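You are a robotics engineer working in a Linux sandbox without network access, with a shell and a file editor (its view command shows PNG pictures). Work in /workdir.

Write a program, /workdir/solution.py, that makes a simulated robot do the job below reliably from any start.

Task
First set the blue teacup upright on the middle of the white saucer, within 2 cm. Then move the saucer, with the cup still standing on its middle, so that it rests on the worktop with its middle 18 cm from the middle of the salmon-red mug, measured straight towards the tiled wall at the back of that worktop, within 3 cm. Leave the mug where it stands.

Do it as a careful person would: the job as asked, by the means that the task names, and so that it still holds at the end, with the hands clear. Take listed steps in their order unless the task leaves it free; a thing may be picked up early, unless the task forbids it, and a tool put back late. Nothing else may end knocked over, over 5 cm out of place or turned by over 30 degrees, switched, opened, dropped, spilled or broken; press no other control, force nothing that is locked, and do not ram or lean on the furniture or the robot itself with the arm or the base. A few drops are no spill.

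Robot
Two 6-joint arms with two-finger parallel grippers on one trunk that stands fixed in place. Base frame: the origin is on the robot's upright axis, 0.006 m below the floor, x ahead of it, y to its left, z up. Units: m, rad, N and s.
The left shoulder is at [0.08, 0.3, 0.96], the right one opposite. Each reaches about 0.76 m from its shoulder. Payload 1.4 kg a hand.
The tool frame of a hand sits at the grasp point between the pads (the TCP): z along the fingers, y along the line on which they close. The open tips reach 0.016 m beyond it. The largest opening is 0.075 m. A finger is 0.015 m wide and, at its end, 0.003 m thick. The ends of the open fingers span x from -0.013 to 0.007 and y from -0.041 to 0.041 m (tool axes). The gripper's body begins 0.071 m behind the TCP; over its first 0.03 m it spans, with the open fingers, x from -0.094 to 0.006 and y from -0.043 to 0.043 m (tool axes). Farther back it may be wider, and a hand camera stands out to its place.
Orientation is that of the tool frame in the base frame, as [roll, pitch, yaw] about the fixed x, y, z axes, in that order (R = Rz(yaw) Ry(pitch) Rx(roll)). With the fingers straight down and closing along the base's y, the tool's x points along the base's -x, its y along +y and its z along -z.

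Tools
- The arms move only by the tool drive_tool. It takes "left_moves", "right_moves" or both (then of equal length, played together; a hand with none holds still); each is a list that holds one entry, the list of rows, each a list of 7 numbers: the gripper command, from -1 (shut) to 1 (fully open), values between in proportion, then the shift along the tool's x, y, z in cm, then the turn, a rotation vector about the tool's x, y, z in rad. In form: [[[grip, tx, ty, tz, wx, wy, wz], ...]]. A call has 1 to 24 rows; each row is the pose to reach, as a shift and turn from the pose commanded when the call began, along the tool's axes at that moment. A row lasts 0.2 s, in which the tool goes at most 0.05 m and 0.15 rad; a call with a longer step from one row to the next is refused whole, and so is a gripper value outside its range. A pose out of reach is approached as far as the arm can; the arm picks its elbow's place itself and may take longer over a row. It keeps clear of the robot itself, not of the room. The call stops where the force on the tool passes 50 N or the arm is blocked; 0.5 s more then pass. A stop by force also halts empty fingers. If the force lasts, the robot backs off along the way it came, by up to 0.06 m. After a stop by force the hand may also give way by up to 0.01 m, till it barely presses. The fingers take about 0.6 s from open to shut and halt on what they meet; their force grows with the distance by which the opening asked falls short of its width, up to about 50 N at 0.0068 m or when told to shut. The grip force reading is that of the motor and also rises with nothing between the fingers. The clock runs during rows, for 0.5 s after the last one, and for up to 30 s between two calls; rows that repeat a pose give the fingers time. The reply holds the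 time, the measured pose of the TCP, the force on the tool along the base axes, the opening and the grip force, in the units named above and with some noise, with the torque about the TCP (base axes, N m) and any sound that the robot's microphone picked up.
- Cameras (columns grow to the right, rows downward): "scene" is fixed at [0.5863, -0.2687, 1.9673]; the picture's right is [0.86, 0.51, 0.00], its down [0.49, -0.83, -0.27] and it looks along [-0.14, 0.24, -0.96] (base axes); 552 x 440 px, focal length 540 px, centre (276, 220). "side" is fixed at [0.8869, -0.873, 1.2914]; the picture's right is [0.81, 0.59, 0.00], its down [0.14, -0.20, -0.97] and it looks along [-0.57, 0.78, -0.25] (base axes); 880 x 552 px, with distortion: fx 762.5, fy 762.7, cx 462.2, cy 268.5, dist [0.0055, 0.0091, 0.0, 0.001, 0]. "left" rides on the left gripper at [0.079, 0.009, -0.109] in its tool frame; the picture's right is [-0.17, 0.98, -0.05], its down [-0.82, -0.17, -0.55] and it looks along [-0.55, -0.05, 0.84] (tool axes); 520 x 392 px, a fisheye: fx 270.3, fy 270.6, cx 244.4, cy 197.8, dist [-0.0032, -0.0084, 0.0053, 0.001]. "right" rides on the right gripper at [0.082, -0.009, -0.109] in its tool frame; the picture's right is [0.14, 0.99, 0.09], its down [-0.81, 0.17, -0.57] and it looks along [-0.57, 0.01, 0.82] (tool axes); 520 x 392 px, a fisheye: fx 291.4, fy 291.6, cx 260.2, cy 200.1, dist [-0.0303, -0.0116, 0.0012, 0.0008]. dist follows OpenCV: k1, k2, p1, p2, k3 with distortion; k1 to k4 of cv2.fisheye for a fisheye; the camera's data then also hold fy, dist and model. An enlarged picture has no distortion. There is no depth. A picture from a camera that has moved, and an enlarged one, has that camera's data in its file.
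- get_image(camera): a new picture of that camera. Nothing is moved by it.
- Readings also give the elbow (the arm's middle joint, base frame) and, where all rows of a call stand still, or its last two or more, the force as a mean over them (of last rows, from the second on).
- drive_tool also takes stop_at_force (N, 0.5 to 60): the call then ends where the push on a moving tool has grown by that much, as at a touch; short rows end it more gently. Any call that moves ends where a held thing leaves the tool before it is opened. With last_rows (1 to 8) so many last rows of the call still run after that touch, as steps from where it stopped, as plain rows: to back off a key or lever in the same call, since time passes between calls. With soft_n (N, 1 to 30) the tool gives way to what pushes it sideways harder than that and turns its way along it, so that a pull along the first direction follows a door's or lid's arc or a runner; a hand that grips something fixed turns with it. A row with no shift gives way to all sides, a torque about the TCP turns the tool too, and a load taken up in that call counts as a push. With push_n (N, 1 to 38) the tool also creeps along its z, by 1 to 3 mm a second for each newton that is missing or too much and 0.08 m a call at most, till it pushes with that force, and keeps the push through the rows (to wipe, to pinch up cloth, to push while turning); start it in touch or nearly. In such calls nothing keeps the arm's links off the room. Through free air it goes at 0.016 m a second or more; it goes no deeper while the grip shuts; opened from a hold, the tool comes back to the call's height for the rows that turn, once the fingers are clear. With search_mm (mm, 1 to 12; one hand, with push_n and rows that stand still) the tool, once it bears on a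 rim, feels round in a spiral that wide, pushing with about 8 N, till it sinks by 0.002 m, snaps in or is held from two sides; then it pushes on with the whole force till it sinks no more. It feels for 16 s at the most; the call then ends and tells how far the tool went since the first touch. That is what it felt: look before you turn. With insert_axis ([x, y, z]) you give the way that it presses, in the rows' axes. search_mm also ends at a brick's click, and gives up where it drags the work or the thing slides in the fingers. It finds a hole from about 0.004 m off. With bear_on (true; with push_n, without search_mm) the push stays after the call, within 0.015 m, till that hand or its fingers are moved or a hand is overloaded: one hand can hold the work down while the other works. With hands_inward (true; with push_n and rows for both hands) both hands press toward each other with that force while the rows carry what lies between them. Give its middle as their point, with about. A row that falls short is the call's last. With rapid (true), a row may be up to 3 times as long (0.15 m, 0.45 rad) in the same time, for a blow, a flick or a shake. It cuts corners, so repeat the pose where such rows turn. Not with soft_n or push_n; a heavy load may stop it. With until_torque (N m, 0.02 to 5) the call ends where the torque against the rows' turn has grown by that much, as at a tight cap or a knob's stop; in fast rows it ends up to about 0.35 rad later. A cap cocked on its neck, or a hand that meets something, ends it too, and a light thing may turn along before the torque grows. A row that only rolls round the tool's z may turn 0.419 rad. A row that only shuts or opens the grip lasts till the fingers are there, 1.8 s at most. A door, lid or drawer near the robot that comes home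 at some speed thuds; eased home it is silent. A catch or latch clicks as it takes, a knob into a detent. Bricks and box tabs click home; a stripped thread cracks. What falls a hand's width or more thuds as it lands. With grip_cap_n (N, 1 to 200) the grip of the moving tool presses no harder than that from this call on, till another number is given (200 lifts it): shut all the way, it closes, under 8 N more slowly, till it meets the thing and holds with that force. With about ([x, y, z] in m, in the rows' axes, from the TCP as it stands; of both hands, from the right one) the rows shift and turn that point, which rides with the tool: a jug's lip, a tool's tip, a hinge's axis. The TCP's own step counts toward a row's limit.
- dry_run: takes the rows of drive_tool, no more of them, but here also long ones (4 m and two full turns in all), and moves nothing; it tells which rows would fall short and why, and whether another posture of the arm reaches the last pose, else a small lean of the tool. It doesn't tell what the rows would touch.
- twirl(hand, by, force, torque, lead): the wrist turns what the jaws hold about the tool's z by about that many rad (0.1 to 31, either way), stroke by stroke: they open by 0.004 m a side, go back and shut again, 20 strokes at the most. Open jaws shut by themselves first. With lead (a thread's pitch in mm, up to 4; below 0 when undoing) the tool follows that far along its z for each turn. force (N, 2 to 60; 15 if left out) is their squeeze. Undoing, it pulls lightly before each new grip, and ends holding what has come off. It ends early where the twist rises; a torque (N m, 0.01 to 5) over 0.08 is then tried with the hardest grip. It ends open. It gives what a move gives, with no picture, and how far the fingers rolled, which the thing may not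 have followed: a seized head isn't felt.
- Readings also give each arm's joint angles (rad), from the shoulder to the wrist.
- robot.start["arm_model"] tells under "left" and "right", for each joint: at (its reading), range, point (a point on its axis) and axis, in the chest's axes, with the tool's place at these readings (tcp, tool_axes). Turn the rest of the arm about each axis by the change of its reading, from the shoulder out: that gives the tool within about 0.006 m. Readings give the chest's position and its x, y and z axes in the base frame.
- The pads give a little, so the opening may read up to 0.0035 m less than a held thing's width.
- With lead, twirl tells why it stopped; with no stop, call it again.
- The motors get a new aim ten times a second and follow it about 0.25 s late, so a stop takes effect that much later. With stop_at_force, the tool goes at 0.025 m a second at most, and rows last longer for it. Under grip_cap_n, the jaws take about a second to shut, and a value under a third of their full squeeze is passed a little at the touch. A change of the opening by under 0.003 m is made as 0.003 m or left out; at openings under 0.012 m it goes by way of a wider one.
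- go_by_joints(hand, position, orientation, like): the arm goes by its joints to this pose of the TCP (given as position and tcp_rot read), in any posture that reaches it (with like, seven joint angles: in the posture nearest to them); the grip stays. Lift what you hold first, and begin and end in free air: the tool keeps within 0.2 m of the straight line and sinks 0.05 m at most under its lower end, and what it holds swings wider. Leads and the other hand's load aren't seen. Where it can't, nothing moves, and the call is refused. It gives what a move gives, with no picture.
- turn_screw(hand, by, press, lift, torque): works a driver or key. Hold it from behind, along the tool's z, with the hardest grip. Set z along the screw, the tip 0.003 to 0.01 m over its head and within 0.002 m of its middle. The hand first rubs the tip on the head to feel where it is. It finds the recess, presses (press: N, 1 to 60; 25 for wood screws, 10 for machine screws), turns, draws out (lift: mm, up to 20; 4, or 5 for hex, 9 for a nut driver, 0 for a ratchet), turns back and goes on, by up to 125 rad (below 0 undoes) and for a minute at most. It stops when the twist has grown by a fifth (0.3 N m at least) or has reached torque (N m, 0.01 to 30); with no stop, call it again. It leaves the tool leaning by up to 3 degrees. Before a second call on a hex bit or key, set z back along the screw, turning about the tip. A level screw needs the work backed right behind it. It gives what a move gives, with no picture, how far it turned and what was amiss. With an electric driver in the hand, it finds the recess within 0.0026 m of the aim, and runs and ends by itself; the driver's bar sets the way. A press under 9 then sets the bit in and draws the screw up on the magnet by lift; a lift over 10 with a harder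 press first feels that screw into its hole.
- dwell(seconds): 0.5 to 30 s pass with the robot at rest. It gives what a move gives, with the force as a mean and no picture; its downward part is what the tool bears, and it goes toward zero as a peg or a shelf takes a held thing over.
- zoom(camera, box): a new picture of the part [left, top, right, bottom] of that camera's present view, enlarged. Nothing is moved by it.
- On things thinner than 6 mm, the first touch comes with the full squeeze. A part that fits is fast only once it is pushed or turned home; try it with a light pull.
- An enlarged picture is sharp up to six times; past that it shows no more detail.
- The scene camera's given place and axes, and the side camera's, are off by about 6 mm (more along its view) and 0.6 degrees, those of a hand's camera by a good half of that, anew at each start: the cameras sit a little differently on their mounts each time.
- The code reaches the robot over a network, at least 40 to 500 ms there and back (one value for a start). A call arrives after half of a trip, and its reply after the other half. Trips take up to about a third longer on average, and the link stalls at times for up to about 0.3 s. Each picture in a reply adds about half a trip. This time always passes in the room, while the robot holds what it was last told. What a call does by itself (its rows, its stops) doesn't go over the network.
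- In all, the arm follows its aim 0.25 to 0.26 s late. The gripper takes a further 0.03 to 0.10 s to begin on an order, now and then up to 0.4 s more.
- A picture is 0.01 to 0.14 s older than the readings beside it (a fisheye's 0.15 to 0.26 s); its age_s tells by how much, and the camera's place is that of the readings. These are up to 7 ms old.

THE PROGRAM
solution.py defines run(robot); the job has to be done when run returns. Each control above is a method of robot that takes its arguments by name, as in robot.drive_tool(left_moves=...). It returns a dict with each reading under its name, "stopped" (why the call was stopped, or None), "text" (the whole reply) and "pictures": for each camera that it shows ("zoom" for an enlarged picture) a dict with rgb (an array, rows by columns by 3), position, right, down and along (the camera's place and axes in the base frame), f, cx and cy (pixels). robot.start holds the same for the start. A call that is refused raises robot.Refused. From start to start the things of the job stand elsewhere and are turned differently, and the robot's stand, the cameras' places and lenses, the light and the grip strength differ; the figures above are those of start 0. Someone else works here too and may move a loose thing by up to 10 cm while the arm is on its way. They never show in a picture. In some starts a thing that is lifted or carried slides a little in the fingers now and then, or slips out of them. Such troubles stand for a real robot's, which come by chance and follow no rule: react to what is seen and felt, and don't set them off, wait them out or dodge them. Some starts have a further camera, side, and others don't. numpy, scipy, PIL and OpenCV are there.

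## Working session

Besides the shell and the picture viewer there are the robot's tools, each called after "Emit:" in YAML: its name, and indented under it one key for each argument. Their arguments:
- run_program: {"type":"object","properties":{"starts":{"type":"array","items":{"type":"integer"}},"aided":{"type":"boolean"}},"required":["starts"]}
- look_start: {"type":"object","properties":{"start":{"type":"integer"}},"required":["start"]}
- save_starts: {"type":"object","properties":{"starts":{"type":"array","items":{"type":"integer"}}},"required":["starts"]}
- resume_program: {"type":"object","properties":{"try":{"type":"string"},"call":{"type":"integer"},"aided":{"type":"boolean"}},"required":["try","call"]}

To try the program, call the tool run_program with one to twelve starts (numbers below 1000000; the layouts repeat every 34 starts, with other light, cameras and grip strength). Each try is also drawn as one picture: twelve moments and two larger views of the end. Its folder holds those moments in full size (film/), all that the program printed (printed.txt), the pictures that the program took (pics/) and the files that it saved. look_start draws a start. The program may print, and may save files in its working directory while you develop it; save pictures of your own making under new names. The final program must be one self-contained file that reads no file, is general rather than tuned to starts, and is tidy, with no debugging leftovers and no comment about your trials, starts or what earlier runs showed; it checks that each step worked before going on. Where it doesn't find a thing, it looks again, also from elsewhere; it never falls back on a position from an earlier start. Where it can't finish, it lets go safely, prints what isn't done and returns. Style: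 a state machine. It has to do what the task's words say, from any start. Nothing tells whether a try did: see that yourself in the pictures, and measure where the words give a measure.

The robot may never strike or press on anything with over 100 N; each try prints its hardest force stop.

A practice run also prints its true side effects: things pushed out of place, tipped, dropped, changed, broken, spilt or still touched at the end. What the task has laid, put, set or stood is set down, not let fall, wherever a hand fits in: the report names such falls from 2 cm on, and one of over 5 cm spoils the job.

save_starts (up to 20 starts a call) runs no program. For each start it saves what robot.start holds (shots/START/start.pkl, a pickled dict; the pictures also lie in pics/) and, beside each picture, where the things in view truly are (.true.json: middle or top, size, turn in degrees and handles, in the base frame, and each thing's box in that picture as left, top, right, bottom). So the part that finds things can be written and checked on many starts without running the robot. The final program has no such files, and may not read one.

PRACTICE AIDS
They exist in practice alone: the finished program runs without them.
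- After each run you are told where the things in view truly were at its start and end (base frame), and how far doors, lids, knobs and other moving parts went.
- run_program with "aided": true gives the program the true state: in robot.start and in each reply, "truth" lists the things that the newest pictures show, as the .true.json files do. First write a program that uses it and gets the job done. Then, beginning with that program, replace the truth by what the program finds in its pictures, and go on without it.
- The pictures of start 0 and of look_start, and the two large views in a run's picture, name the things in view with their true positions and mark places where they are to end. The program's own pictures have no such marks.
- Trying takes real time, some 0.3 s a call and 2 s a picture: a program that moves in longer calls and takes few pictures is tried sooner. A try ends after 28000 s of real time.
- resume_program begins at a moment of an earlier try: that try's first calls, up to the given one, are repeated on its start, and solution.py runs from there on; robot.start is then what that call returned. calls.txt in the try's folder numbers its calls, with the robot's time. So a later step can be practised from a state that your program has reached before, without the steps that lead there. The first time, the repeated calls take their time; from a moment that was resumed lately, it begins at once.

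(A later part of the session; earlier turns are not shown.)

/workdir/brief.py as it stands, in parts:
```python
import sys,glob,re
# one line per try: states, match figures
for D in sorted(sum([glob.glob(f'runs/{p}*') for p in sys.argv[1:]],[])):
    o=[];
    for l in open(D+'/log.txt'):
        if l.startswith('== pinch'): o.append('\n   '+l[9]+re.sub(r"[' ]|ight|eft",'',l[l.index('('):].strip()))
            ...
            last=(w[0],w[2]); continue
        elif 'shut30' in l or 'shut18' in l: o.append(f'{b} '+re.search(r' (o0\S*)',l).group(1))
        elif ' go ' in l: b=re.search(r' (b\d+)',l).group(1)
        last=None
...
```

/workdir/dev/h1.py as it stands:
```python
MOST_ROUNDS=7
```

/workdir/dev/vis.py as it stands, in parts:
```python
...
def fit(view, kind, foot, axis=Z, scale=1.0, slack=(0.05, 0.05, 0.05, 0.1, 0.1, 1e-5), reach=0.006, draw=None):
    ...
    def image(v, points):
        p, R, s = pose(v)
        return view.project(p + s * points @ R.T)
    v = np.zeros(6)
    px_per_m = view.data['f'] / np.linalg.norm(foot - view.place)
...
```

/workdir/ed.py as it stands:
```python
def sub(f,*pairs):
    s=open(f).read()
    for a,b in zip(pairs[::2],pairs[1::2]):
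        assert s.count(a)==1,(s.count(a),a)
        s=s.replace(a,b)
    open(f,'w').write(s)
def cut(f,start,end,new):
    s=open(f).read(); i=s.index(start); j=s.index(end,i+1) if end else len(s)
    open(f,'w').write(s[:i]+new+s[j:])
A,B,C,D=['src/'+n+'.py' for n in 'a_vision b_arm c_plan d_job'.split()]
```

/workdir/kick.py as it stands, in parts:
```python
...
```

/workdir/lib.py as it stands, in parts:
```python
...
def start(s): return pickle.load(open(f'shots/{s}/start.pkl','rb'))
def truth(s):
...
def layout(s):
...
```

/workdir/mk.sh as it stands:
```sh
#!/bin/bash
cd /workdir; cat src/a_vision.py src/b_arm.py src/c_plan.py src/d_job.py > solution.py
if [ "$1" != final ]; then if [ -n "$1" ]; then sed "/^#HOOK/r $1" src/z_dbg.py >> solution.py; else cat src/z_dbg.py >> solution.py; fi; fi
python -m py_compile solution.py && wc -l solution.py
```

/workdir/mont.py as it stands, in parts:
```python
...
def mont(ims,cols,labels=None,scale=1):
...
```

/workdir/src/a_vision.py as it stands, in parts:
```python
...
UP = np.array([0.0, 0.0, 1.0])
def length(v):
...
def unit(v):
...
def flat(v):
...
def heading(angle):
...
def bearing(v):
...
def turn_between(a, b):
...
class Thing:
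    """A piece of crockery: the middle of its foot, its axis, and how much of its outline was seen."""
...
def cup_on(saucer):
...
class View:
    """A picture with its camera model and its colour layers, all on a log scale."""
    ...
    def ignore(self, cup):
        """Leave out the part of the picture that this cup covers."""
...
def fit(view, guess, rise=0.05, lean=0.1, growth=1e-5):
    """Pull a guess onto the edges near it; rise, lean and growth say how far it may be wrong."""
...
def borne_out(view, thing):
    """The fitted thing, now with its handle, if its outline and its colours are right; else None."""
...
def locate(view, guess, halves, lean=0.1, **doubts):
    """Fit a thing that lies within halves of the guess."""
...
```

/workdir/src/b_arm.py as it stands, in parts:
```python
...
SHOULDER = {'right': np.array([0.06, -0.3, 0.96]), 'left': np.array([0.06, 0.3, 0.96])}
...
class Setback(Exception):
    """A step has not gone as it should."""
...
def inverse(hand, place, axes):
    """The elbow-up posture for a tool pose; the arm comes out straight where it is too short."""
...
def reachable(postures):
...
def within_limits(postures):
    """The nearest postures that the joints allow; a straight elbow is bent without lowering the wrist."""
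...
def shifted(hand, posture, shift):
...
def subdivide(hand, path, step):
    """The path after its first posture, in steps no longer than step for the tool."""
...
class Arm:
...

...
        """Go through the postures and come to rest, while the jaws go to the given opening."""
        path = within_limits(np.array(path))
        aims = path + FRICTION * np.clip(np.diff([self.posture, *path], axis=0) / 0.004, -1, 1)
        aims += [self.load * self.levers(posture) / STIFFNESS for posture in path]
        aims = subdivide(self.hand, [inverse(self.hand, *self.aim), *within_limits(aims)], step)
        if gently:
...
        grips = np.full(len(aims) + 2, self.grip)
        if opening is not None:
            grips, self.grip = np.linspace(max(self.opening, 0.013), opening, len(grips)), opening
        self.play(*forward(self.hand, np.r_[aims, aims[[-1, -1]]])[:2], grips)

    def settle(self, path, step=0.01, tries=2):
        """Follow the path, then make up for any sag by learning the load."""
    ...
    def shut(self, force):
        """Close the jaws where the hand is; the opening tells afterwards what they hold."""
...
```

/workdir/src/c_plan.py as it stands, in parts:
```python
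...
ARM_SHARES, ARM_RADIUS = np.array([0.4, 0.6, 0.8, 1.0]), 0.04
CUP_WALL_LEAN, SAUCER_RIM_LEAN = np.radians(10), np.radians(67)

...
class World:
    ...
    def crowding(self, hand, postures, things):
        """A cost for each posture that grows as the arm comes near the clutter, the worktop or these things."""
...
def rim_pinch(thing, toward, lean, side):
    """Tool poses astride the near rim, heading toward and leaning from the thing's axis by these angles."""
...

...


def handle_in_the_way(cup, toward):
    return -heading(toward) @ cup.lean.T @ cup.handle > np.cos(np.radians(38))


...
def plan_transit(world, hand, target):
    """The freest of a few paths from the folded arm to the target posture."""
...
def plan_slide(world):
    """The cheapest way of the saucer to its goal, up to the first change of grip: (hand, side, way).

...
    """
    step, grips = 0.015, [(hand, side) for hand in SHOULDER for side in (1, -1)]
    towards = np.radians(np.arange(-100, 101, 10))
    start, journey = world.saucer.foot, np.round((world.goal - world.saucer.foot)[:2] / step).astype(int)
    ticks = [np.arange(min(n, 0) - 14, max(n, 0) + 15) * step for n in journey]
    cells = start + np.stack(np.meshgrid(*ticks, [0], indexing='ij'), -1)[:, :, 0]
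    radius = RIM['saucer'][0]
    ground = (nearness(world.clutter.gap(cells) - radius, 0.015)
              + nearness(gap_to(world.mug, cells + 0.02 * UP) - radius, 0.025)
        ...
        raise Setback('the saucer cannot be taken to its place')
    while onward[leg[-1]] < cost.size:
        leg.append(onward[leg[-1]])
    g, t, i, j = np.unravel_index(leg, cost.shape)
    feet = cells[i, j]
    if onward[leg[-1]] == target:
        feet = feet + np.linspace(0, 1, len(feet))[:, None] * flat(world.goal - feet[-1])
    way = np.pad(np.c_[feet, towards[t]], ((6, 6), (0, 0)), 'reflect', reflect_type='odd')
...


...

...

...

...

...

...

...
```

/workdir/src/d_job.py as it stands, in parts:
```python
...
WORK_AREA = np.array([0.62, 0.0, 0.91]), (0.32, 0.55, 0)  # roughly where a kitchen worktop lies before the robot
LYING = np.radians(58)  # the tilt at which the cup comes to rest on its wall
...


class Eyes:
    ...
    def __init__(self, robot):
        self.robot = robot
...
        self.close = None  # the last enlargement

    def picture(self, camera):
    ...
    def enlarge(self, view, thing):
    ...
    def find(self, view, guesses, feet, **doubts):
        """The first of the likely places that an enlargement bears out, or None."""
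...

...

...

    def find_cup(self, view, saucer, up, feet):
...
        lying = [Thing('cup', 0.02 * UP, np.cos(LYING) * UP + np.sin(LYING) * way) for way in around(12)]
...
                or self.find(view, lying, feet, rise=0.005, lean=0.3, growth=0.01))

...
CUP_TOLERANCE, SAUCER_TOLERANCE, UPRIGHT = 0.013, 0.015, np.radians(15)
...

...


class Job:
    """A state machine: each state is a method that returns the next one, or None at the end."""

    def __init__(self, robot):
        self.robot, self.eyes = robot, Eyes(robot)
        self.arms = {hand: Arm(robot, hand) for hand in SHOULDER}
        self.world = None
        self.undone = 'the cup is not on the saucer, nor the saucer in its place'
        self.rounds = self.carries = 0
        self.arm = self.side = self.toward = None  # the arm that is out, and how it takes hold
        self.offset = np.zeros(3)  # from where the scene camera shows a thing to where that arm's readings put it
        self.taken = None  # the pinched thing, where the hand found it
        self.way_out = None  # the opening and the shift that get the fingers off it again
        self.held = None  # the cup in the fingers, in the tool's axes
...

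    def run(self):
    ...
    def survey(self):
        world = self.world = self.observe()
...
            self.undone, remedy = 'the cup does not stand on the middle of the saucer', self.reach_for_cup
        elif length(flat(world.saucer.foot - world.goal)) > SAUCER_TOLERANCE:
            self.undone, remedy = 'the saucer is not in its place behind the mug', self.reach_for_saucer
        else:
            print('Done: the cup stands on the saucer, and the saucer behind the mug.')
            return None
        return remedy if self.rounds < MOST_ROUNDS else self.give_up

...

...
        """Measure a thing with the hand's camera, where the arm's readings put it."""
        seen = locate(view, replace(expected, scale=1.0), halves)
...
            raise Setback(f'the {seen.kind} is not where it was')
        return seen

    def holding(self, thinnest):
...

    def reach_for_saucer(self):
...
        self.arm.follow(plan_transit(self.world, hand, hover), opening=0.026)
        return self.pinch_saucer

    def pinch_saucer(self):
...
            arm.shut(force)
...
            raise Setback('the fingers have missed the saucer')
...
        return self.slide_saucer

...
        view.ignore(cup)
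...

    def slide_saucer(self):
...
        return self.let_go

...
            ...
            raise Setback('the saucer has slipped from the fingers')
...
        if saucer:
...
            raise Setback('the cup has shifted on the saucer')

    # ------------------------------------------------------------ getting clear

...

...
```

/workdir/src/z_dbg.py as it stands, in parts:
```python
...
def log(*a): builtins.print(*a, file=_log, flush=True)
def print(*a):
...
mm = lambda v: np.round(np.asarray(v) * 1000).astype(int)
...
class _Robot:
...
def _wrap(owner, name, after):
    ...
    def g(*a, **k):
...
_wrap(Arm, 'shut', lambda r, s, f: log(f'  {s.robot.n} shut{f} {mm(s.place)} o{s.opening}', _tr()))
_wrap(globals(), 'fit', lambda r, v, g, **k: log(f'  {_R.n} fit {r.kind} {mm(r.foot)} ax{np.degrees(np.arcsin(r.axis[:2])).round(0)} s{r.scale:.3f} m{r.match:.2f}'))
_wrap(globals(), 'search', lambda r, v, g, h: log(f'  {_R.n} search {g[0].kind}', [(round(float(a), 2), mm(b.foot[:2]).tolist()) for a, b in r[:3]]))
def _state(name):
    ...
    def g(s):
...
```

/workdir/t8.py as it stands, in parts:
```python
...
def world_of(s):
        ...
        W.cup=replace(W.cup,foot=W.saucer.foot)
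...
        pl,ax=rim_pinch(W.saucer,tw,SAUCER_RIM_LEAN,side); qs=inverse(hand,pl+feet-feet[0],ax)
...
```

```bash
cd /workdir && grep -n "gently\|SaucerHold" src/*.py; python - <<'EOF'
from ed import *
sub(B,"""    def follow(self, path, step=0.035, opening=None):""","""    def follow(self, path, step=0.035, opening=None, gently=False):""",
"""        aims = subdivide(self.hand, [inverse(self.hand, *self.aim), *within_limits(aims)], step)
""","""        aims = subdivide(self.hand, [inverse(self.hand, *self.aim), *within_limits(aims)], step)
        if gently:
            aims = aims[np.round((len(aims) - 1) * np.sin(np.linspace(0.1, np.pi / 2, 22)) ** 2).astype(int)]
""")
sub(C,"np.radians(10), np.radians(62)","np.radians(10), np.radians(67)",
"(hand, side, feet, headings).","(hand, side, way).\n\n    Each row of the way holds the saucer's foot and the tool's heading.\n    ",
"""    way = ndimage.gaussian_filter1d(way, 1.3, axis=0)[6:-6]
    return *grips[g[0]], way[:, :3], way[:, 3]
""",'''    return *grips[g[0]], ndimage.gaussian_filter1d(way, 1.3, axis=0)[6:-6]


class SaucerGrip:
    """The postures in which one hand, from one side, holds the saucer level, so that the cup does not slide."""

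    def __init__(self, hand, side):
        self.hand, self.side = hand, side
        self.sway = np.zeros(2)  # how far the readings lean from the truth, along the arm and across the hand
        self.trim = np.eye(3)  # the turn of the tool that makes up for the way the rim sits in the pads

    def pose(self, foot, toward, up=UP):
        return rim_pinch(Thing('saucer', foot, up), toward, SAUCER_RIM_LEAN, self.side)

    def sway_directions(self, foot, toward):
        return heading([inverse(self.hand, *self.pose(foot, toward))[0], toward + np.pi / 2])

    def note_resting(self, saucer, toward):
        self.sway = np.linalg.lstsq(self.sway_directions(saucer.foot, toward).T, saucer.axis, rcond=None)[0]

    def note_pinched(self, saucer, axes):
        self.trim = turn_between(saucer.axis @ axes, UP @ self.pose(saucer.foot, 0)[1])

    def posture(self, foot, toward):
        place, axes = self.pose(foot, toward, unit(UP + self.sway @ self.sway_directions(foot, toward)))
        return inverse(self.hand, place, axes @ self.trim)
''')
sub(D,"""LYING = np.radians(58)  # the tilt at which the cup comes to rest on its wall
""","""LYING = np.radians(58)  # the tilt at which the cup comes to rest on its wall
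STANDING = dict(rise=0.002, lean=0.01, growth=0.01)  # how far the guess at a standing cup may be wrong
""",
"""        upright = dict(rise=0.002, lean=0.01, growth=0.01)
""","",
"""        return (saucer and borne_out(self.close, locate(self.close, cup_on(saucer), (0.04, 0.04, 0), **upright))
                or self.find(view, [Thing('cup', 0 * UP, up)], feet, **upright)
""","""        return (saucer and self.cup_upon(saucer) or self.find(view, [Thing('cup', 0 * UP, up)], feet, **STANDING)
""",
'''"""The cup on the saucer that was just enlarged, else standing or lying anywhere, or None."""''','''"""The cup on the saucer, else standing or lying anywhere, or None."""''',
"""    def find_cup(""",'''    def cup_upon(self, saucer):
        """The cup on the saucer that was last enlarged, or None."""
        return borne_out(self.close, locate(self.close, cup_on(saucer), (0.04, 0.04, 0), **STANDING))

    def saucer_near(self, foot):
        """The saucer as the scene camera shows it near this place, or None."""
        guess = Thing('saucer', foot)
        self.close = self.enlarge(self.scene, guess)
        return borne_out(self.close, locate(self.close, guess, (0.03, 0.03, 0), lean=1e-4, rise=1e-4))

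    def find_cup(''',
"""        self.close = None  # the last enlargement
""","""        self.scene = View(robot.start['pictures']['scene'], 'scene')
        self.close = None  # the last enlargement
""",
"""        self.route = None  # the saucer's planned feet and the tool's headings
""","""        self.way = None  # what is left of the saucer's planned way
        self.saucer_grips = {(hand, side): SaucerGrip(hand, side) for hand in SHOULDER for side in (1, -1)}
""",
"""        if world.cup.tilt > UPRIGHT or length(flat(world.cup.mouth - world.saucer.mouth)) > CUP_TOLERANCE:
""","""        if world.cup.tilt > UPRIGHT or off_middle(world.cup, world.saucer) > CUP_TOLERANCE:
""",
"""class Job:""","""def off_middle(cup, saucer):
    return length(flat(cup.mouth - saucer.mouth))


class Job:""")
cut(D,"    def reach_for_saucer(","    # ------------------------------------------------------------ getting clear",'''    def reach_for_saucer(self):
        hand, self.side, self.way = plan_slide(self.world)
        self.arm, self.offset, self.toward = self.arms[hand], np.zeros(3), self.way[0, 3]
        pinch = self.saucer_grips[hand, self.side].posture(self.world.saucer.foot, self.toward)
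        hover = shifted(hand, pinch, 0.06 * UP - 0.04 * heading(self.toward))
        self.arm.follow(plan_transit(self.world, hand, hover), opening=0.026)
        return self.pinch_saucer

    def pinch_saucer(self):
        arm, world, ahead = self.arm, self.world, heading(self.toward)
        grip = self.saucer_grips[arm.hand, self.side]
        cup = self.sight(self.eyes.picture(arm.hand), world.cup, [0.04] * 3)
        self.taken = Thing('saucer', world.saucer.foot + cup.foot - world.cup.foot, cup.axis)
        for shifts in ([0.018 * UP - 0.03 * ahead, -0.03 * ahead], [0 * ahead]):
            self.taken = self.sight_saucer(cup)
            grip.note_resting(self.taken, self.toward)
            pinch = grip.posture(self.taken.foot, self.toward)
            self.offset, self.way_out = self.taken.foot - world.saucer.foot, off_saucer(self.toward)
            arm.settle([shifted(arm.hand, pinch, shift) for shift in shifts], tries=1)
        for force in (5, 18):
            arm.shut(force)
        if not self.holding(0.0002):
            raise Setback('the fingers have missed the saucer')
        grip.note_pinched(self.sight_saucer(cup, least=0.25), arm.axes)
        self.slide_along(1)
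        return self.slide_saucer

    def sight_saucer(self, cup, **options):
        view = self.eyes.picture(self.arm.hand)
        view.ignore(cup)
        return self.sight(view, self.taken, [0.012] * 3, lean=np.radians(10), **options)

    def slide_saucer(self):
        while len(self.way):
            self.slide_along(int(np.ceil(len(self.way) / np.ceil(len(self.way) / 6))))
        return self.let_go

    def slide_along(self, count):
        """Go so many steps along the way; then see that the saucer has come along, with the cup on its middle."""
        arm, grip = self.arm, self.saucer_grips[self.arm.hand, self.side]
        leg, self.way = self.way[:count], self.way[count:]
        try:
            path = [grip.posture(row[:3] + self.offset, row[3]) for row in leg]
            arm.follow(path, 0.001 if count > 1 else 0.004, gently=count > 1)
        finally:
            toward = bearing(arm.axes[:, 2])
            self.way_out = off_saucer(toward)
            self.world.cup.foot = flat(arm.place - self.offset) + 0.07 * heading(toward) + self.world.cup.foot * UP
        if not self.holding(0.0002):
            raise Setback('the saucer has slipped from the fingers')
        saucer = self.eyes.saucer_near(leg[-1, :3])
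        cup = saucer and self.eyes.cup_upon(saucer)
        if saucer:
            self.offset = self.offset - flat(saucer.foot - leg[-1, :3])
        if cup and off_middle(cup, saucer) > CUP_TOLERANCE + 0.002:
            raise Setback('the cup has shifted on the saucer')

''')
sub(D,"""    def sight(self, view, expected, halves):""","""    def sight(self, view, expected, halves, least=0.38, lean=np.radians(25)):""",
"seen.match < 0.38 or seen.axis @ expected.axis < np.cos(np.radians(25))","seen.match < least or seen.axis @ expected.axis < np.cos(lean)")
sub(C,"def handle_in_the_way(",'''def off_saucer(toward):
    """The opening and the shift with which the fingers come off a saucer's rim."""
    return 0.024, 0.012 * UP - 0.04 * heading(toward)


def handle_in_the_way(''')
sub('t8.py',"hand,side,feet,tw=plan_slide(W)","hand,side,way=plan_slide(W); feet,tw=way[:,:3],way[:,3]")
EOF
./mk.sh dev/h1.py
```

```text
1151 solution.py
```

Emit:
run_program:
  starts: [26,1,23]
  aided: true

```text
start 26: the program ran to its end; ended at 100 s after 60 calls; force stops 0; side effects: none; picture: runs/023_start26/film.png
truly, at the start (base frame, m): teacup middle [0.676, -0.037, 0.945], turned -98.0 degrees; saucer middle [0.529, 0.037, 0.924], turned -84.0 degrees; deep worktop top [0.851, 0.046, 0.914], turned -94.0 degrees; mug middle [0.523, 0.214, 0.961], turned 86.0 degrees; lid middle [0.598, 0.341, 1.008], turned -92.0 degrees; spice jar middle [0.598, 0.341, 0.964], turned -92.0 degrees; teaspoon middle [0.599, -0.349, 0.921], turned 23.0 degrees; juice glass middle [0.641, -0.528, 0.955], turned -121.0 degrees; top drawer unit drawer middle [0.511, -0.263, 0.783], slid to 0.0 (shut 0.0, open 0.475); oven temperature dial middle [0.491, -0.726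, 0.817], turned to 0.0 degrees (shut 0.0, open 270.0)
truly, at the end (base frame, m): teacup middle [0.708, 0.177, 0.951], turned -56.0 degrees; saucer middle [0.702, 0.188, 0.924], turned -55.0 degrees; deep worktop top [0.851, 0.046, 0.914], turned -94.0 degrees; mug middle [0.523, 0.214, 0.961], turned 86.0 degrees; lid middle [0.598, 0.341, 1.008], turned -92.0 degrees; spice jar middle [0.598, 0.341, 0.964], turned -92.0 degrees; top drawer unit drawer middle [0.511, -0.263, 0.783], slid to 0.0 (shut 0.0, open 0.475); trivet middle [0.595, -0.19, 0.923], turned -86.0 degrees; teaspoon middle [0.599, -0.349, 0.921], turned 23.0 degrees
truly, parts that move: top drawer unit drawer slides from 0 (shut) to 475 (open) mm: 0 at the start, 0 to 0 on the way, 0 at the end; oven temperature dial turns from 0 (shut) to 270 (open) degrees: 0 at the start, 0 to 0 on the way, 0 at the end; second drawer unit drawer slides from 0 (shut) to 475 (open) mm: 0 at the start, 0 to 0 on the way, 0 at the end

start 1: the program ran to its end; ended at 102 s after 59 calls; force stops 0; side effects: none; picture: runs/023_start1/film.png
truly, at the start (base frame, m): teacup middle [0.646, -0.166, 0.942], turned -106.0 degrees; saucer middle [0.517, -0.26, 0.921], turned 96.0 degrees; deep worktop top [0.893, -0.079, 0.911], turned -91.0 degrees; olive oil bottle middle [0.524, 0.182, 1.055], turned 81.0 degrees; mug middle [0.478, -0.009, 0.96], turned 89.0 degrees; top drawer unit drawer middle [0.571, -0.408, 0.78], slid to 0.0 (shut 0.0, open 0.475); spice jar middle [0.585, -0.471, 0.961], turned -161.0 degrees; lid middle [0.585, -0.471, 1.006], turned -161.0 degrees; left crockery cupboard door middle [0.382, 0.391, 0.512], turned to 0.0 degrees (shut 0.0, open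 108.0); lid middle [0.524, 0.182, 1.193], turned 81.0 degrees; second drawer unit drawer middle [0.571, -0.408, 0.636], slid to 0.0 (shut 0.0, open 0.475); trivet middle [0.689, -0.373, 0.92], turned -95.0 degrees; right crockery cupboard door middle [0.378, 0.062, 0.512], turned to 0.0 degrees (shut 0.0, open 108.0)
truly, at the end (base frame, m): teacup middle [0.659, -0.041, 0.948], turned -43.0 degrees; saucer middle [0.651, -0.034, 0.921], turned 146.0 degrees; deep worktop top [0.893, -0.079, 0.911], turned -91.0 degrees; olive oil bottle middle [0.524, 0.182, 1.055], turned 81.0 degrees; lid middle [0.524, 0.182, 1.193], turned 81.0 degrees; mug middle [0.478, -0.009, 0.96], turned 89.0 degrees; lid middle [0.585, -0.471, 1.006], turned -161.0 degrees; spice jar middle [0.585, -0.471, 0.961], turned -161.0 degrees; top drawer unit drawer middle [0.571, -0.408, 0.78], slid to 0.0 (shut 0.0, open 0.475)
truly, parts that move: top drawer unit drawer slides from 0 (shut) to 475 (open) mm: 0 at the start, 0 to 0 on the way, 0 at the end; left crockery cupboard door turns from 0 (shut) to 108 (open) degrees: 0 at the start, 0 to 0 on the way, 0 at the end; second drawer unit drawer slides from 0 (shut) to 475 (open) mm: 0 at the start, 0 to 0 on the way, 0 at the end; right crockery cupboard door turns from 0 (shut) to 108 (open) degrees: 0 at the start, 0 to 0 on the way, 0 at the end

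start 23: the program ran to its end; ended at 114 s after 60 calls; force stops 0; side effects: none; picture: runs/023_start23/film.png
truly, at the start (base frame, m): teacup middle [0.728, -0.051, 0.94], turned -82.0 degrees; saucer middle [0.56, 0.049, 0.919], turned 169.0 degrees; deep worktop top [0.865, 0.041, 0.91], turned -83.0 degrees; top drawer unit drawer middle [0.589, -0.326, 0.778], slid to 0.0 (shut 0.0, open 0.475); mug middle [0.446, 0.243, 0.958], turned 97.0 degrees; trivet middle [0.659, -0.268, 0.918], turned -74.0 degrees; second drawer unit drawer middle [0.589, -0.326, 0.635], slid to 0.0 (shut 0.0, open 0.475)
truly, at the end (base frame, m): teacup middle [0.644, 0.227, 0.947], turned -58.0 degrees; saucer middle [0.63, 0.245, 0.919], turned -172.0 degrees; deep worktop top [0.865, 0.041, 0.91], turned -83.0 degrees; mug middle [0.446, 0.243, 0.958], turned 97.0 degrees; top drawer unit drawer middle [0.589, -0.326, 0.778], slid to 0.0 (shut 0.0, open 0.475); trivet middle [0.659, -0.268, 0.918], turned -74.0 degrees
truly, parts that move: top drawer unit drawer slides from 0 (shut) to 475 (open) mm: 0 at the start, 0 to 0 on the way, 0 at the end; second drawer unit drawer slides from 0 (shut) to 475 (open) mm: 0 at the start, 0 to 0 on the way, 0 at the end
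```

```bash
cd /workdir && R=$(ls runs | tail -1 | cut -c1-3); python brief.py $R; python kick.py $R
```

```text
023_start1 |sv s.00 c.19 c.83 m.61 
   c(r,-1,0) c.86 c.80 b20 o0.0047 |ca c.68 |pl c.72 s.65 c.70 s.61 |sv s.99 c.90 m.62 
   s(r,-1,10) c.70 s.75 s.46 b63 o0.002 s.22 s.92 c.87 s.93 c.86 s.92 c.86 s.92 c.91 |sv s.97 c.92 m.62 !Done !END cup [-2  2] t0 saucer [-7 -2] t=99.8
023_start23 |sv s.00 c.12 c.82 m.72 
   c(l,1,-20) c.66 c.61 b54 o0.0048 |ca c.53 |pl c.71 s.54 c.67 s.56 |sv s.00 c.00 m.69 
   s(r,1,50) c.79 s.67 s.39 b67 o0.002 s.25 s.92 c.00 s.94 c.00 s.92 c.00 s.93 c.95 |sv s.00 c.95 m.71 !Done !END cup [ 7 -7] t0 saucer [ 3 -1] t=111.8
023_start26 |sv s.00 c.17 c.79 m.79 
   c(l,-1,-40) c.89 c.84 b44 o0.004 |ca c.73 |pl c.77 s.62 c.76 s.64 |sv s.00 c.93 m.81 
   s(r,1,30) c.78 s.64 s.28 b71 o0.0017 s.39 s.94 c.93 s.94 c.97 s.94 c.92 |sv s.00 c.92 m.81 !Done !END cup [-1  0] t0 saucer [1 6] t=98.5
023_start1 ('right', -1, 10) pi:0,1t0 shut:0,2t1 shut:0,2t1 pi:0,2t0 sl:0,2t1 sl:0,3t1 sl:-2,2t0
023_start23 ('right', 1, 50) pi:-4,-1t0 shut:0,-4t3 shut:5,-10t2 pi:5,-9t0 sl:6,-9t0 sl:7,-7t0
023_start26 ('right', 1, 30) pi:-1,1t0 shut:-1,1t0 shut:-2,1t0 sl:-1,0t0
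```

```bash
cd /workdir && grep -n "least\|for force in (5" src/d_job.py; python - <<'EOF'
from ed import *
sub(D,"""    def sight(self, view, expected, halves, least=0.38, lean=np.radians(25)):""","""    def sight(self, view, expected, halves):""",
"seen.match < least or seen.axis @ expected.axis < np.cos(lean)","seen.match < 0.38 or seen.axis @ expected.axis < np.cos(np.radians(25))",
"self.taken = self.sight_saucer(cup)","self.taken = self.sight(self.look_past(cup), self.taken, [0.012] * 3)",
"""        for force in (5, 18):
            arm.shut(force)
        if not self.holding(0.0002):
            raise Setback('the fingers have missed the saucer')
        grip.note_pinched(self.sight_saucer(cup, least=0.25), arm.axes)
        self.slide_along(1)
""","""        arm.follow([pinch], 0.008, 0.007)
        arm.shut(200)
        if not self.holding(0.0002):
            raise Setback('the fingers have missed the saucer')
        pinched = fit(self.look_past(cup), self.taken)
        if pinched.match > 0.25 and pinched.axis @ self.taken.axis > np.cos(np.radians(8)):
            grip.note_pinched(pinched, arm.axes)
        self.slide_along(1)
""",
"""    def sight_saucer(self, cup, **options):""","""    def look_past(self, cup):""",
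"""        return self.sight(view, self.taken, [0.012] * 3, lean=np.radians(10), **options)
""","""        return view
""")
sub('src/z_dbg.py',"""_wrap(globals(), 'fit', lambda r, v, g, **k: log(f'  {_R.n} fit {r.kind} {mm(r.foot)} ax{np.degrees(np.arcsin(r.axis[:2])).round(0)} s{r.scale:.3f} m{r.match:.2f}'))
""","""import sys
def _fitlog(r, *a, **k):
    if sys._getframe(2).f_code.co_name != 'locate': log(f'  {_R.n} fit {r.kind} {mm(r.foot)} ax{np.degrees(np.arcsin(r.axis[:2])).round(0)} s{r.scale:.3f} m{r.match:.2f}')
_wrap(globals(), 'fit', _fitlog); _wrap(globals(), 'locate', _fitlog)
""")
sub('brief.py',"'shut18' in l","'shut200' in l")
EOF
./mk.sh dev/h1.py; python - <<'EOF'
from lib import *
for s in (21,2):
    print(s,{k:np.round(v,3) for k,v in layout(s).items()})
    for t in truth(s).values():
        if 0.35<t['centre'][0]<0.85 and abs(t['centre'][1])<0.45 and t['centre'][2]>0.9 and 'worktop' not in t['name']: print('  ',t['name'],t['centre'],t['size'])
a=[cv2.imread(f) for f in sorted(glob.glob('shots/21/pics/*s[ci]*e.png'))]
cv2.imwrite('v/a.png',mont([cv2.resize(i,None,fx=552/i.shape[0],fy=552/i.shape[0]) for i in a],2,['']*len(a)))
EOF
```

```text
177:    def sight(self, view, expected, halves, least=0.38, lean=np.radians(25)):
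180:        if seen.match < least or seen.axis @ expected.axis < np.cos(lean):
299:        for force in (5, 18):
303:        grip.note_pinched(self.sight_saucer(cup, least=0.25), arm.axes)
1156 solution.py
21 {'cup': array([ 0.674, -0.013]), 'saucer': array([ 0.515, -0.142]), 'mug': array([0.439, 0.184]), 'goal': array([0.618, 0.202]), 'z': np.float64(0.903), 'ang': np.float64(0.105), 'hy': np.float64(-1.78), 'mugr': np.float64(0.04), 'mugh': np.float64(0.098)}
   teacup [0.671, -0.026, 0.934] [0.112, 0.086, 0.062]
   saucer [0.515, -0.142, 0.913] [0.15, 0.148, 0.02]Traceback (most recent call last):
  File "<stdin>", line 5, in <module>
KeyError: 'centre'
```

View /workdir/v/a.png

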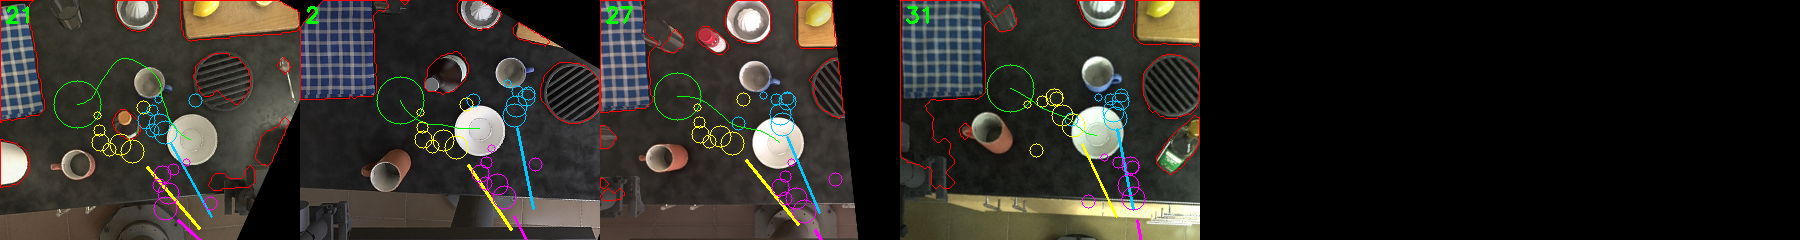

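```bash
cd /workdir && python - <<'EOF'
from lib import *
for s in (21,2):
    for t in truth(s).values():
        if 'centre' in t and 0.35<t['centre'][0]<0.85 and abs(t['centre'][1])<0.45 and t['centre'][2]>0.9 and 'worktop' not in t['name']: print(s,t['name'],t['centre'],t['size'])
a=[cv2.imread(f) for f in sorted(glob.glob('shots/21/pics/*s[ci]*e.png'))]
cv2.imwrite('v/a.png',np.hstack([cv2.resize(i,(int(i.shape[1]*500/i.shape[0]),500)) for i in a]))
EOF
```

```text
21 teacup [0.671, -0.026, 0.934] [0.112, 0.086, 0.062]
21 saucer [0.515, -0.142, 0.913] [0.15, 0.148, 0.02]
21 kitchen roll [0.442, 0.409, 1.021] [0.121, 0.121, 0.235]
21 mug [0.437, 0.203, 0.952] [0.119, 0.08, 0.098]
21 trivet [0.691, -0.234, 0.912] [0.18, 0.18, 0.018]
21 teaspoon [0.698, -0.433, 0.91] [0.14, 0.029, 0.014]
21 condiment bottle [0.551, 0.048, 1.02] [0.066, 0.066, 0.233]
2 teacup [0.704, -0.182, 0.937] [0.112, 0.086, 0.062]
2 saucer [0.527, -0.077, 0.916] [0.15, 0.148, 0.02]
2 mug [0.429, 0.193, 0.956] [0.124, 0.083, 0.101]
2 trivet [0.634, -0.358, 0.915] [0.18, 0.18, 0.018]
```

View /workdir/v/a.png

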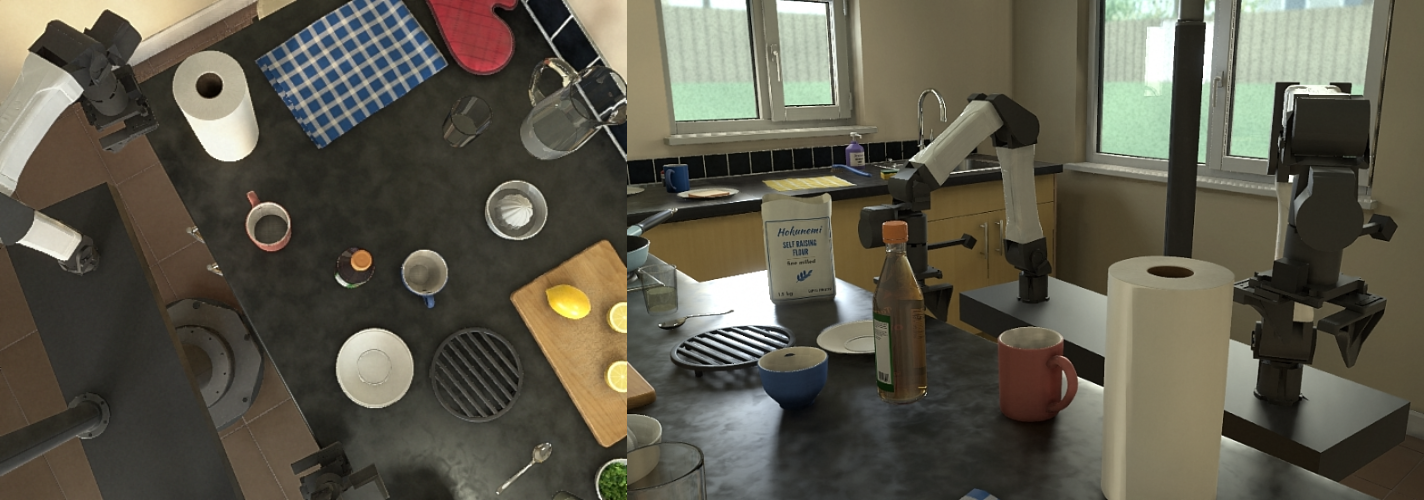

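```bash
cd /workdir && cat > t12.py <<'EOF'
from t8 import *
W,v=world_of(21); print(W.goal)
for off in ((0,0),(0.02,0),(0.014,-0.014),(0.06,-0.06),(0.07,-0.12),(0.07,-0.17)):
  print(off)
  for hand in SHOULDER:
    for side in (1,-1):
        tw=np.radians(np.arange(-100,101,10)); pl,ax=rim_pinch(Thing('saucer',W.goal+[*off,0]),tw,SAUCER_RIM_LEAN,side); q=inverse(hand,pl,ax); ok=reachable(q)
        c=W.crowding(hand,q,[W.mug]); o=[f'{np.degrees(t):.0f}:{x:.1f}' for t,x,k in zip(tw,c,ok) if k and x<4]
        if o: print('  ',hand,side,*o)
EOF
python t12.py
```

```text
[ 0.231 -0.3    1.039] [(array([-0.631,  0.024,  1.345,  1.529,  0.008, -0.625]), [-0.632, 0.024, 0.0, 1.585, 1.529, 1.578, -0.627]), (array([-0.006,  0.085,  1.287,  1.531, -0.006,  0.004]), [0.005, 0.086, 0.0, 1.527, 1.531, 1.576, -0.005])]
[0.607 0.219 0.903]
(0, 0)
   right 1 60:3.2
   left -1 -40:3.0
(0.02, 0)
   left -1 -40:1.7
(0.014, -0.014)
   left -1 -40:2.7
(0.06, -0.06)
   right 1 30:3.9
   right -1 50:3.7 60:1.3
   left 1 -50:3.7 -30:3.8 -20:2.3
(0.07, -0.12)
   right 1 60:1.9
   right -1 20:3.6 30:1.3 40:1.7 60:3.8
   left 1 -60:3.3 -50:1.5 -40:1.2
   left -1 20:3.6 30:1.3
(0.07, -0.17)
   right 1 40:1.7 50:2.6
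   right -1 0:3.3 10:1.1 20:0.5 30:2.5
   left 1 -60:0.5 -50:1.0
   left -1 0:3.3 10:1.1 20:0.4
```

```bash
cd /workdir && echo "MOST_ROUNDS=9" > dev/h1.py && ./mk.sh dev/h1.py
```

```text
1156 solution.py
```

Emit:
run_program:
  starts: [2,3,4,5,6,7,8,9]
  aided: true

```text
start 2: the program ran to its end; ended at 96 s after 61 calls; force stops 0; side effects: none; picture: runs/024_start2/film.png
truly, at the start (base frame, m): teacup middle [0.704, -0.182, 0.937], turned -84.0 degrees; saucer middle [0.527, -0.077, 0.916], turned -92.0 degrees; deep worktop top [0.858, -0.111, 0.906], turned -93.0 degrees; mug middle [0.429, 0.193, 0.956], turned 87.0 degrees; teaspoon middle [0.576, -0.532, 0.913], turned 37.0 degrees; top drawer unit drawer middle [0.524, -0.427, 0.775], slid to 0.0 (shut 0.0, open 0.475); trivet middle [0.634, -0.358, 0.915], turned -56.0 degrees
truly, at the end (base frame, m): teacup middle [0.623, 0.172, 0.943], turned -14.0 degrees; saucer middle [0.607, 0.169, 0.916], turned -72.0 degrees; deep worktop top [0.858, -0.111, 0.906], turned -93.0 degrees; mug middle [0.429, 0.193, 0.956], turned 87.0 degrees; top drawer unit drawer middle [0.524, -0.427, 0.775], slid to 0.0 (shut 0.0, open 0.475); trivet middle [0.634, -0.358, 0.915], turned -56.0 degrees; teaspoon middle [0.576, -0.532, 0.913], turned 37.0 degrees
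truly, parts that move: top drawer unit drawer slides from 0 (shut) to 475 (open) mm: 0 at the start, 0 to 0 on the way, 0 at the end; second drawer unit drawer slides from 0 (shut) to 475 (open) mm: 0 at the start, 0 to 0 on the way, 0 at the end; right crockery cupboard door turns from 0 (shut) to 108 (open) degrees: 0 at the start, 0 to 0 on the way, 0 at the end

start 3: the program ran to its end; ended at 110 s after 63 calls; force stops 0; side effects: none; picture: runs/024_start3/film.png
truly, at the start (base frame, m): teacup middle [0.744, 0.012, 0.942], turned -71.0 degrees; saucer middle [0.507, -0.114, 0.921], turned 55.0 degrees; deep worktop top [0.912, 0.044, 0.912], turned -91.0 degrees; mug middle [0.494, 0.202, 0.963], turned 89.0 degrees; top drawer unit drawer middle [0.586, -0.28, 0.78], slid to 0.0 (shut 0.0, open 0.475); condiment bottle middle [0.592, 0.364, 1.028], turned 104.0 degrees; second drawer unit drawer middle [0.586, -0.28, 0.637], slid to 0.0 (shut 0.0, open 0.475); teaspoon middle [0.664, -0.375, 0.919], turned -23.0 degrees; lid middle [0.592, 0.364, 1.139], turned 104.0 degrees; right crockery cupboard door middle [0.4, 0.193, 0.512], turned to 0.0 degrees (shut 0.0, open 108.0); trivet middle [0.709, -0.238, 0.92], turned -85.0 degrees; left crockery cupboard door middle [0.408, 0.522, 0.512], turned to 0.0 degrees (shut 0.0, open 108.0)
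truly, at the end (base frame, m): teacup middle [0.688, 0.173, 0.949], turned -22.0 degrees; saucer middle [0.676, 0.178, 0.921], turned 74.0 degrees; deep worktop top [0.912, 0.044, 0.912], turned -91.0 degrees; mug middle [0.494, 0.202, 0.963], turned 89.0 degrees; condiment bottle middle [0.592, 0.364, 1.028], turned 104.0 degrees; lid middle [0.592, 0.364, 1.139], turned 104.0 degrees; top drawer unit drawer middle [0.586, -0.28, 0.78], slid to 0.0 (shut 0.0, open 0.475)
truly, parts that move: top drawer unit drawer slides from 0 (shut) to 475 (open) mm: 0 at the start, 0 to 0 on the way, 0 at the end; second drawer unit drawer slides from 0 (shut) to 475 (open) mm: 0 at the start, 0 to 0 on the way, 0 at the end; right crockery cupboard door turns from 0 (shut) to 108 (open) degrees: 0 at the start, 0 to 0 on the way, 0 at the end; left crockery cupboard door turns from 0 (shut) to 108 (open) degrees: 0 at the start, 0 to 0 on the way, 0 at the end

start 4: the program ran to its end; ended at 253 s after 154 calls; force stops 0; side effects: none; picture: runs/024_start4/film.png
truly, at the start (base frame, m): teacup middle [0.653, -0.133, 0.938], turned -87.0 degrees; saucer middle [0.514, -0.128, 0.917], turned 103.0 degrees; deep worktop top [0.926, -0.082, 0.907], turned -95.0 degrees; mug middle [0.504, 0.213, 0.956], turned 85.0 degrees; top drawer unit drawer middle [0.58, -0.385, 0.776], slid to 0.0 (shut 0.0, open 0.475); box grater middle [0.564, 0.427, 1.025], turned 148.0 degrees; second drawer unit drawer middle [0.58, -0.385, 0.632], slid to 0.0 (shut 0.0, open 0.475); trivet middle [0.702, -0.307, 0.916], turned -111.0 degrees; left crockery cupboard door middle [0.452, 0.425, 0.508], turned to 0.0 degrees (shut 0.0, open 108.0); side plate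 middle [0.572, 0.283, 0.539], turned -103.0 degrees; right crockery cupboard door middle [0.423, 0.098, 0.508], turned to 0.0 degrees (shut 0.0, open 108.0); teaspoon middle [0.663, -0.535, 0.914], turned -11.0 degrees
truly, at the end (base frame, m): teacup middle [0.696, 0.177, 0.944], turned -18.0 degrees; saucer middle [0.679, 0.179, 0.917], turned 128.0 degrees; deep worktop top [0.926, -0.082, 0.907], turned -95.0 degrees; mug middle [0.504, 0.213, 0.956], turned 85.0 degrees; box grater middle [0.564, 0.427, 1.025], turned 148.0 degrees; top drawer unit drawer middle [0.58, -0.385, 0.776], slid to 0.0 (shut 0.0, open 0.475)
truly, parts that move: top drawer unit drawer slides from 0 (shut) to 475 (open) mm: 0 at the start, 0 to 0 on the way, 0 at the end; second drawer unit drawer slides from 0 (shut) to 475 (open) mm: 0 at the start, 0 to 0 on the way, 0 at the end; left crockery cupboard door turns from 0 (shut) to 108 (open) degrees: 0 at the start, 0 to 0 on the way, 0 at the end; right crockery cupboard door turns from 0 (shut) to 108 (open) degrees: 0 at the start, 0 to 0 on the way, 0 at the end

start 5: the program ran to its end; ended at 107 s after 69 calls; force stops 0; side effects: none; picture: runs/024_start5/film.png
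truly, at the start (base frame, m): teacup middle [0.694, -0.073, 0.933], turned -107.0 degrees; saucer middle [0.459, -0.083, 0.912], turned -145.0 degrees; deep worktop top [0.851, -0.07, 0.902], turned -90.0 degrees; mug middle [0.411, 0.213, 0.952], turned 90.0 degrees; lid middle [0.481, 0.361, 0.996], turned -61.0 degrees; spice jar middle [0.481, 0.361, 0.952], turned -61.0 degrees; condiment bottle middle [0.504, -0.335, 1.018], turned 158.0 degrees; lid middle [0.504, -0.335, 1.129], turned 158.0 degrees; teaspoon middle [0.585, -0.538, 0.909], turned 3.0 degrees; top drawer unit drawer middle [0.531, -0.401, 0.771], slid to 0.0 (shut 0.0, open 0.475); juice glass middle [0.635, -0.63, 0.943], turned -111.0 degrees
truly, at the end (base frame, m): teacup middle [0.606, 0.19, 0.939], turned -26.0 degrees; saucer middle [0.595, 0.195, 0.912], turned -126.0 degrees; deep worktop top [0.851, -0.07, 0.902], turned -90.0 degrees; mug middle [0.411, 0.213, 0.952], turned 90.0 degrees; lid middle [0.481, 0.361, 0.996], turned -61.0 degrees; spice jar middle [0.481, 0.361, 0.952], turned -61.0 degrees; condiment bottle middle [0.504, -0.335, 1.018], turned 158.0 degrees; lid middle [0.504, -0.335, 1.129], turned 158.0 degrees; top drawer unit drawer middle [0.531, -0.401, 0.771], slid to 0.0 (shut 0.0, open 0.475)
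truly, parts that move: top drawer unit drawer slides from 0 (shut) to 475 (open) mm: 0 at the start, 0 to 0 on the way, 0 at the end; second drawer unit drawer slides from 0 (shut) to 475 (open) mm: 0 at the start, 0 to 0 on the way, 0 at the end; right crockery cupboard door turns from 0 (shut) to 108 (open) degrees: 0 at the start, 0 to 0 on the way, 0 at the end

start 6: the program ran to its end; ended at 110 s after 57 calls; force stops 0; side effects: none; picture: runs/024_start6/film.png
truly, at the start (base frame, m): teacup middle [0.631, -0.105, 0.948], turned -103.0 degrees; saucer middle [0.489, -0.125, 0.927], turned 170.0 degrees; deep worktop top [0.861, -0.048, 0.917], turned -95.0 degrees; lid middle [0.528, 0.267, 1.011], turned -154.0 degrees; spice jar middle [0.528, 0.267, 0.967], turned -154.0 degrees; beer bottle middle [0.472, -0.351, 1.057], turned 143.0 degrees; mug middle [0.48, 0.124, 0.967], turned 85.0 degrees; beer bottle cap middle [0.472, -0.351, 1.192], turned 143.0 degrees; juice glass middle [0.583, -0.565, 0.958], turned -92.0 degrees; top drawer unit drawer middle [0.516, -0.353, 0.786], slid to 0.0 (shut 0.0, open 0.475); teaspoon middle [0.61, -0.477, 0.924], turned -4.0 degrees
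truly, at the end (base frame, m): teacup middle [0.668, 0.086, 0.954], turned -41.0 degrees; saucer middle [0.658, 0.092, 0.927], turned -161.0 degrees; deep worktop top [0.861, -0.048, 0.917], turned -95.0 degrees; beer bottle middle [0.472, -0.351, 1.057], turned 143.0 degrees; beer bottle cap middle [0.472, -0.351, 1.192], turned 143.0 degrees; lid middle [0.528, 0.267, 1.011], turned -154.0 degrees; spice jar middle [0.528, 0.267, 0.967], turned -154.0 degrees; mug middle [0.48, 0.124, 0.967], turned 85.0 degrees; top drawer unit drawer middle [0.516, -0.353, 0.786], slid to 0.0 (shut 0.0, open 0.475); trivet middle [0.659, -0.33, 0.926], turned -105.0 degrees
truly, parts that move: top drawer unit drawer slides from 0 (shut) to 475 (open) mm: 0 at the start, 0 to 0 on the way, 0 at the end; second drawer unit drawer slides from 0 (shut) to 475 (open) mm: 0 at the start, 0 to 0 on the way, 0 at the end

start 7: the program ran to its end; ended at 85 s after 60 calls; force stops 0; side effects: none; picture: runs/024_start7/film.png
truly, at the start (base frame, m): teacup middle [0.615, -0.1, 0.936], turned -91.0 degrees; saucer middle [0.458, -0.203, 0.915], turned 13.0 degrees; deep worktop top [0.843, -0.099, 0.905], turned -91.0 degrees; mug middle [0.408, -0.012, 0.954], turned 89.0 degrees; top drawer unit drawer middle [0.52, -0.427, 0.774], slid to 0.0 (shut 0.0, open 0.475); teaspoon middle [0.574, -0.544, 0.912], turned 1.0 degrees; trivet middle [0.645, -0.325, 0.914], turned -44.0 degrees
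truly, at the end (base frame, m): teacup middle [0.6, -0.026, 0.942], turned -4.0 degrees; saucer middle [0.586, -0.027, 0.915], turned 53.0 degrees; deep worktop top [0.843, -0.099, 0.905], turned -91.0 degrees; mug middle [0.408, -0.012, 0.954], turned 89.0 degrees; top drawer unit drawer middle [0.52, -0.427, 0.774], slid to 0.0 (shut 0.0, open 0.475); trivet middle [0.645, -0.325, 0.914], turned -44.0 degrees
truly, parts that move: top drawer unit drawer slides from 0 (shut) to 475 (open) mm: 0 at the start, 0 to 0 on the way, 0 at the end; second drawer unit drawer slides from 0 (shut) to 475 (open) mm: 0 at the start, 0 to 0 on the way, 0 at the end

start 8: the program ran to its end; ended at 103 s after 60 calls; force stops 0; side effects: none; picture: runs/024_start8/film.png
truly, at the start (base frame, m): teacup middle [0.686, 0.004, 0.938], turned -89.0 degrees; saucer middle [0.511, -0.061, 0.917], turned -16.0 degrees; deep worktop top [0.902, -0.02, 0.907], turned -90.0 degrees; mug middle [0.489, 0.219, 0.956], turned 90.0 degrees; box grater middle [0.535, 0.416, 1.025], turned -94.0 degrees; top drawer unit drawer middle [0.583, -0.352, 0.776], slid to 0.0 (shut 0.0, open 0.475); second drawer unit drawer middle [0.583, -0.352, 0.632], slid to 0.0 (shut 0.0, open 0.475); left crockery cupboard door middle [0.386, 0.445, 0.508], turned to 0.0 degrees (shut 0.0, open 108.0); trivet middle [0.718, -0.234, 0.916], turned -94.0 degrees; right crockery cupboard door middle [0.386, 0.116, 0.508], turned to 0.0 degrees (shut 0.0, open 108.0); juice glass middle [0.675, -0.545, 0.948], turned -70.0 degrees
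truly, at the end (base frame, m): teacup middle [0.69, 0.189, 0.944], turned -50.0 degrees; saucer middle [0.678, 0.194, 0.917], turned 3.0 degrees; deep worktop top [0.902, -0.02, 0.907], turned -90.0 degrees; mug middle [0.489, 0.219, 0.956], turned 90.0 degrees; box grater middle [0.535, 0.416, 1.025], turned -94.0 degrees; top drawer unit drawer middle [0.583, -0.352, 0.776], slid to 0.0 (shut 0.0, open 0.475)
truly, parts that move: top drawer unit drawer slides from 0 (shut) to 475 (open) mm: 0 at the start, 0 to 0 on the way, 0 at the end; second drawer unit drawer slides from 0 (shut) to 475 (open) mm: 0 at the start, 0 to 0 on the way, 0 at the end; left crockery cupboard door turns from 0 (shut) to 108 (open) degrees: 0 at the start, 0 to 0 on the way, 0 at the end; right crockery cupboard door turns from 0 (shut) to 108 (open) degrees: 0 at the start, 0 to 0 on the way, 0 at the end

start 9: the program ran to its end; ended at 106 s after 63 calls; force stops 0; side effects: none; picture: runs/024_start9/film.png
truly, at the start (base frame, m): teacup middle [0.642, -0.028, 0.934], turned -90.0 degrees; saucer middle [0.468, -0.052, 0.913], turned 84.0 degrees; deep worktop top [0.836, -0.047, 0.903], turned -90.0 degrees; mug middle [0.429, 0.179, 0.951], turned 90.0 degrees; top drawer unit drawer middle [0.521, -0.382, 0.772], slid to 0.0 (shut 0.0, open 0.475); teaspoon middle [0.598, -0.498, 0.91], turned -2.0 degrees
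truly, at the end (base frame, m): teacup middle [0.606, 0.17, 0.94], turned -37.0 degrees; saucer middle [0.604, 0.175, 0.913], turned 116.0 degrees; deep worktop top [0.836, -0.047, 0.903], turned -90.0 degrees; mug middle [0.429, 0.179, 0.951], turned 90.0 degrees; top drawer unit drawer middle [0.521, -0.382, 0.772], slid to 0.0 (shut 0.0, open 0.475)
truly, parts that move: top drawer unit drawer slides from 0 (shut) to 475 (open) mm: 0 at the start, 0 to 0 on the way, 0 at the end; second drawer unit drawer slides from 0 (shut) to 475 (open) mm: 0 at the start, 0 to 0 on the way, 0 at the end
```

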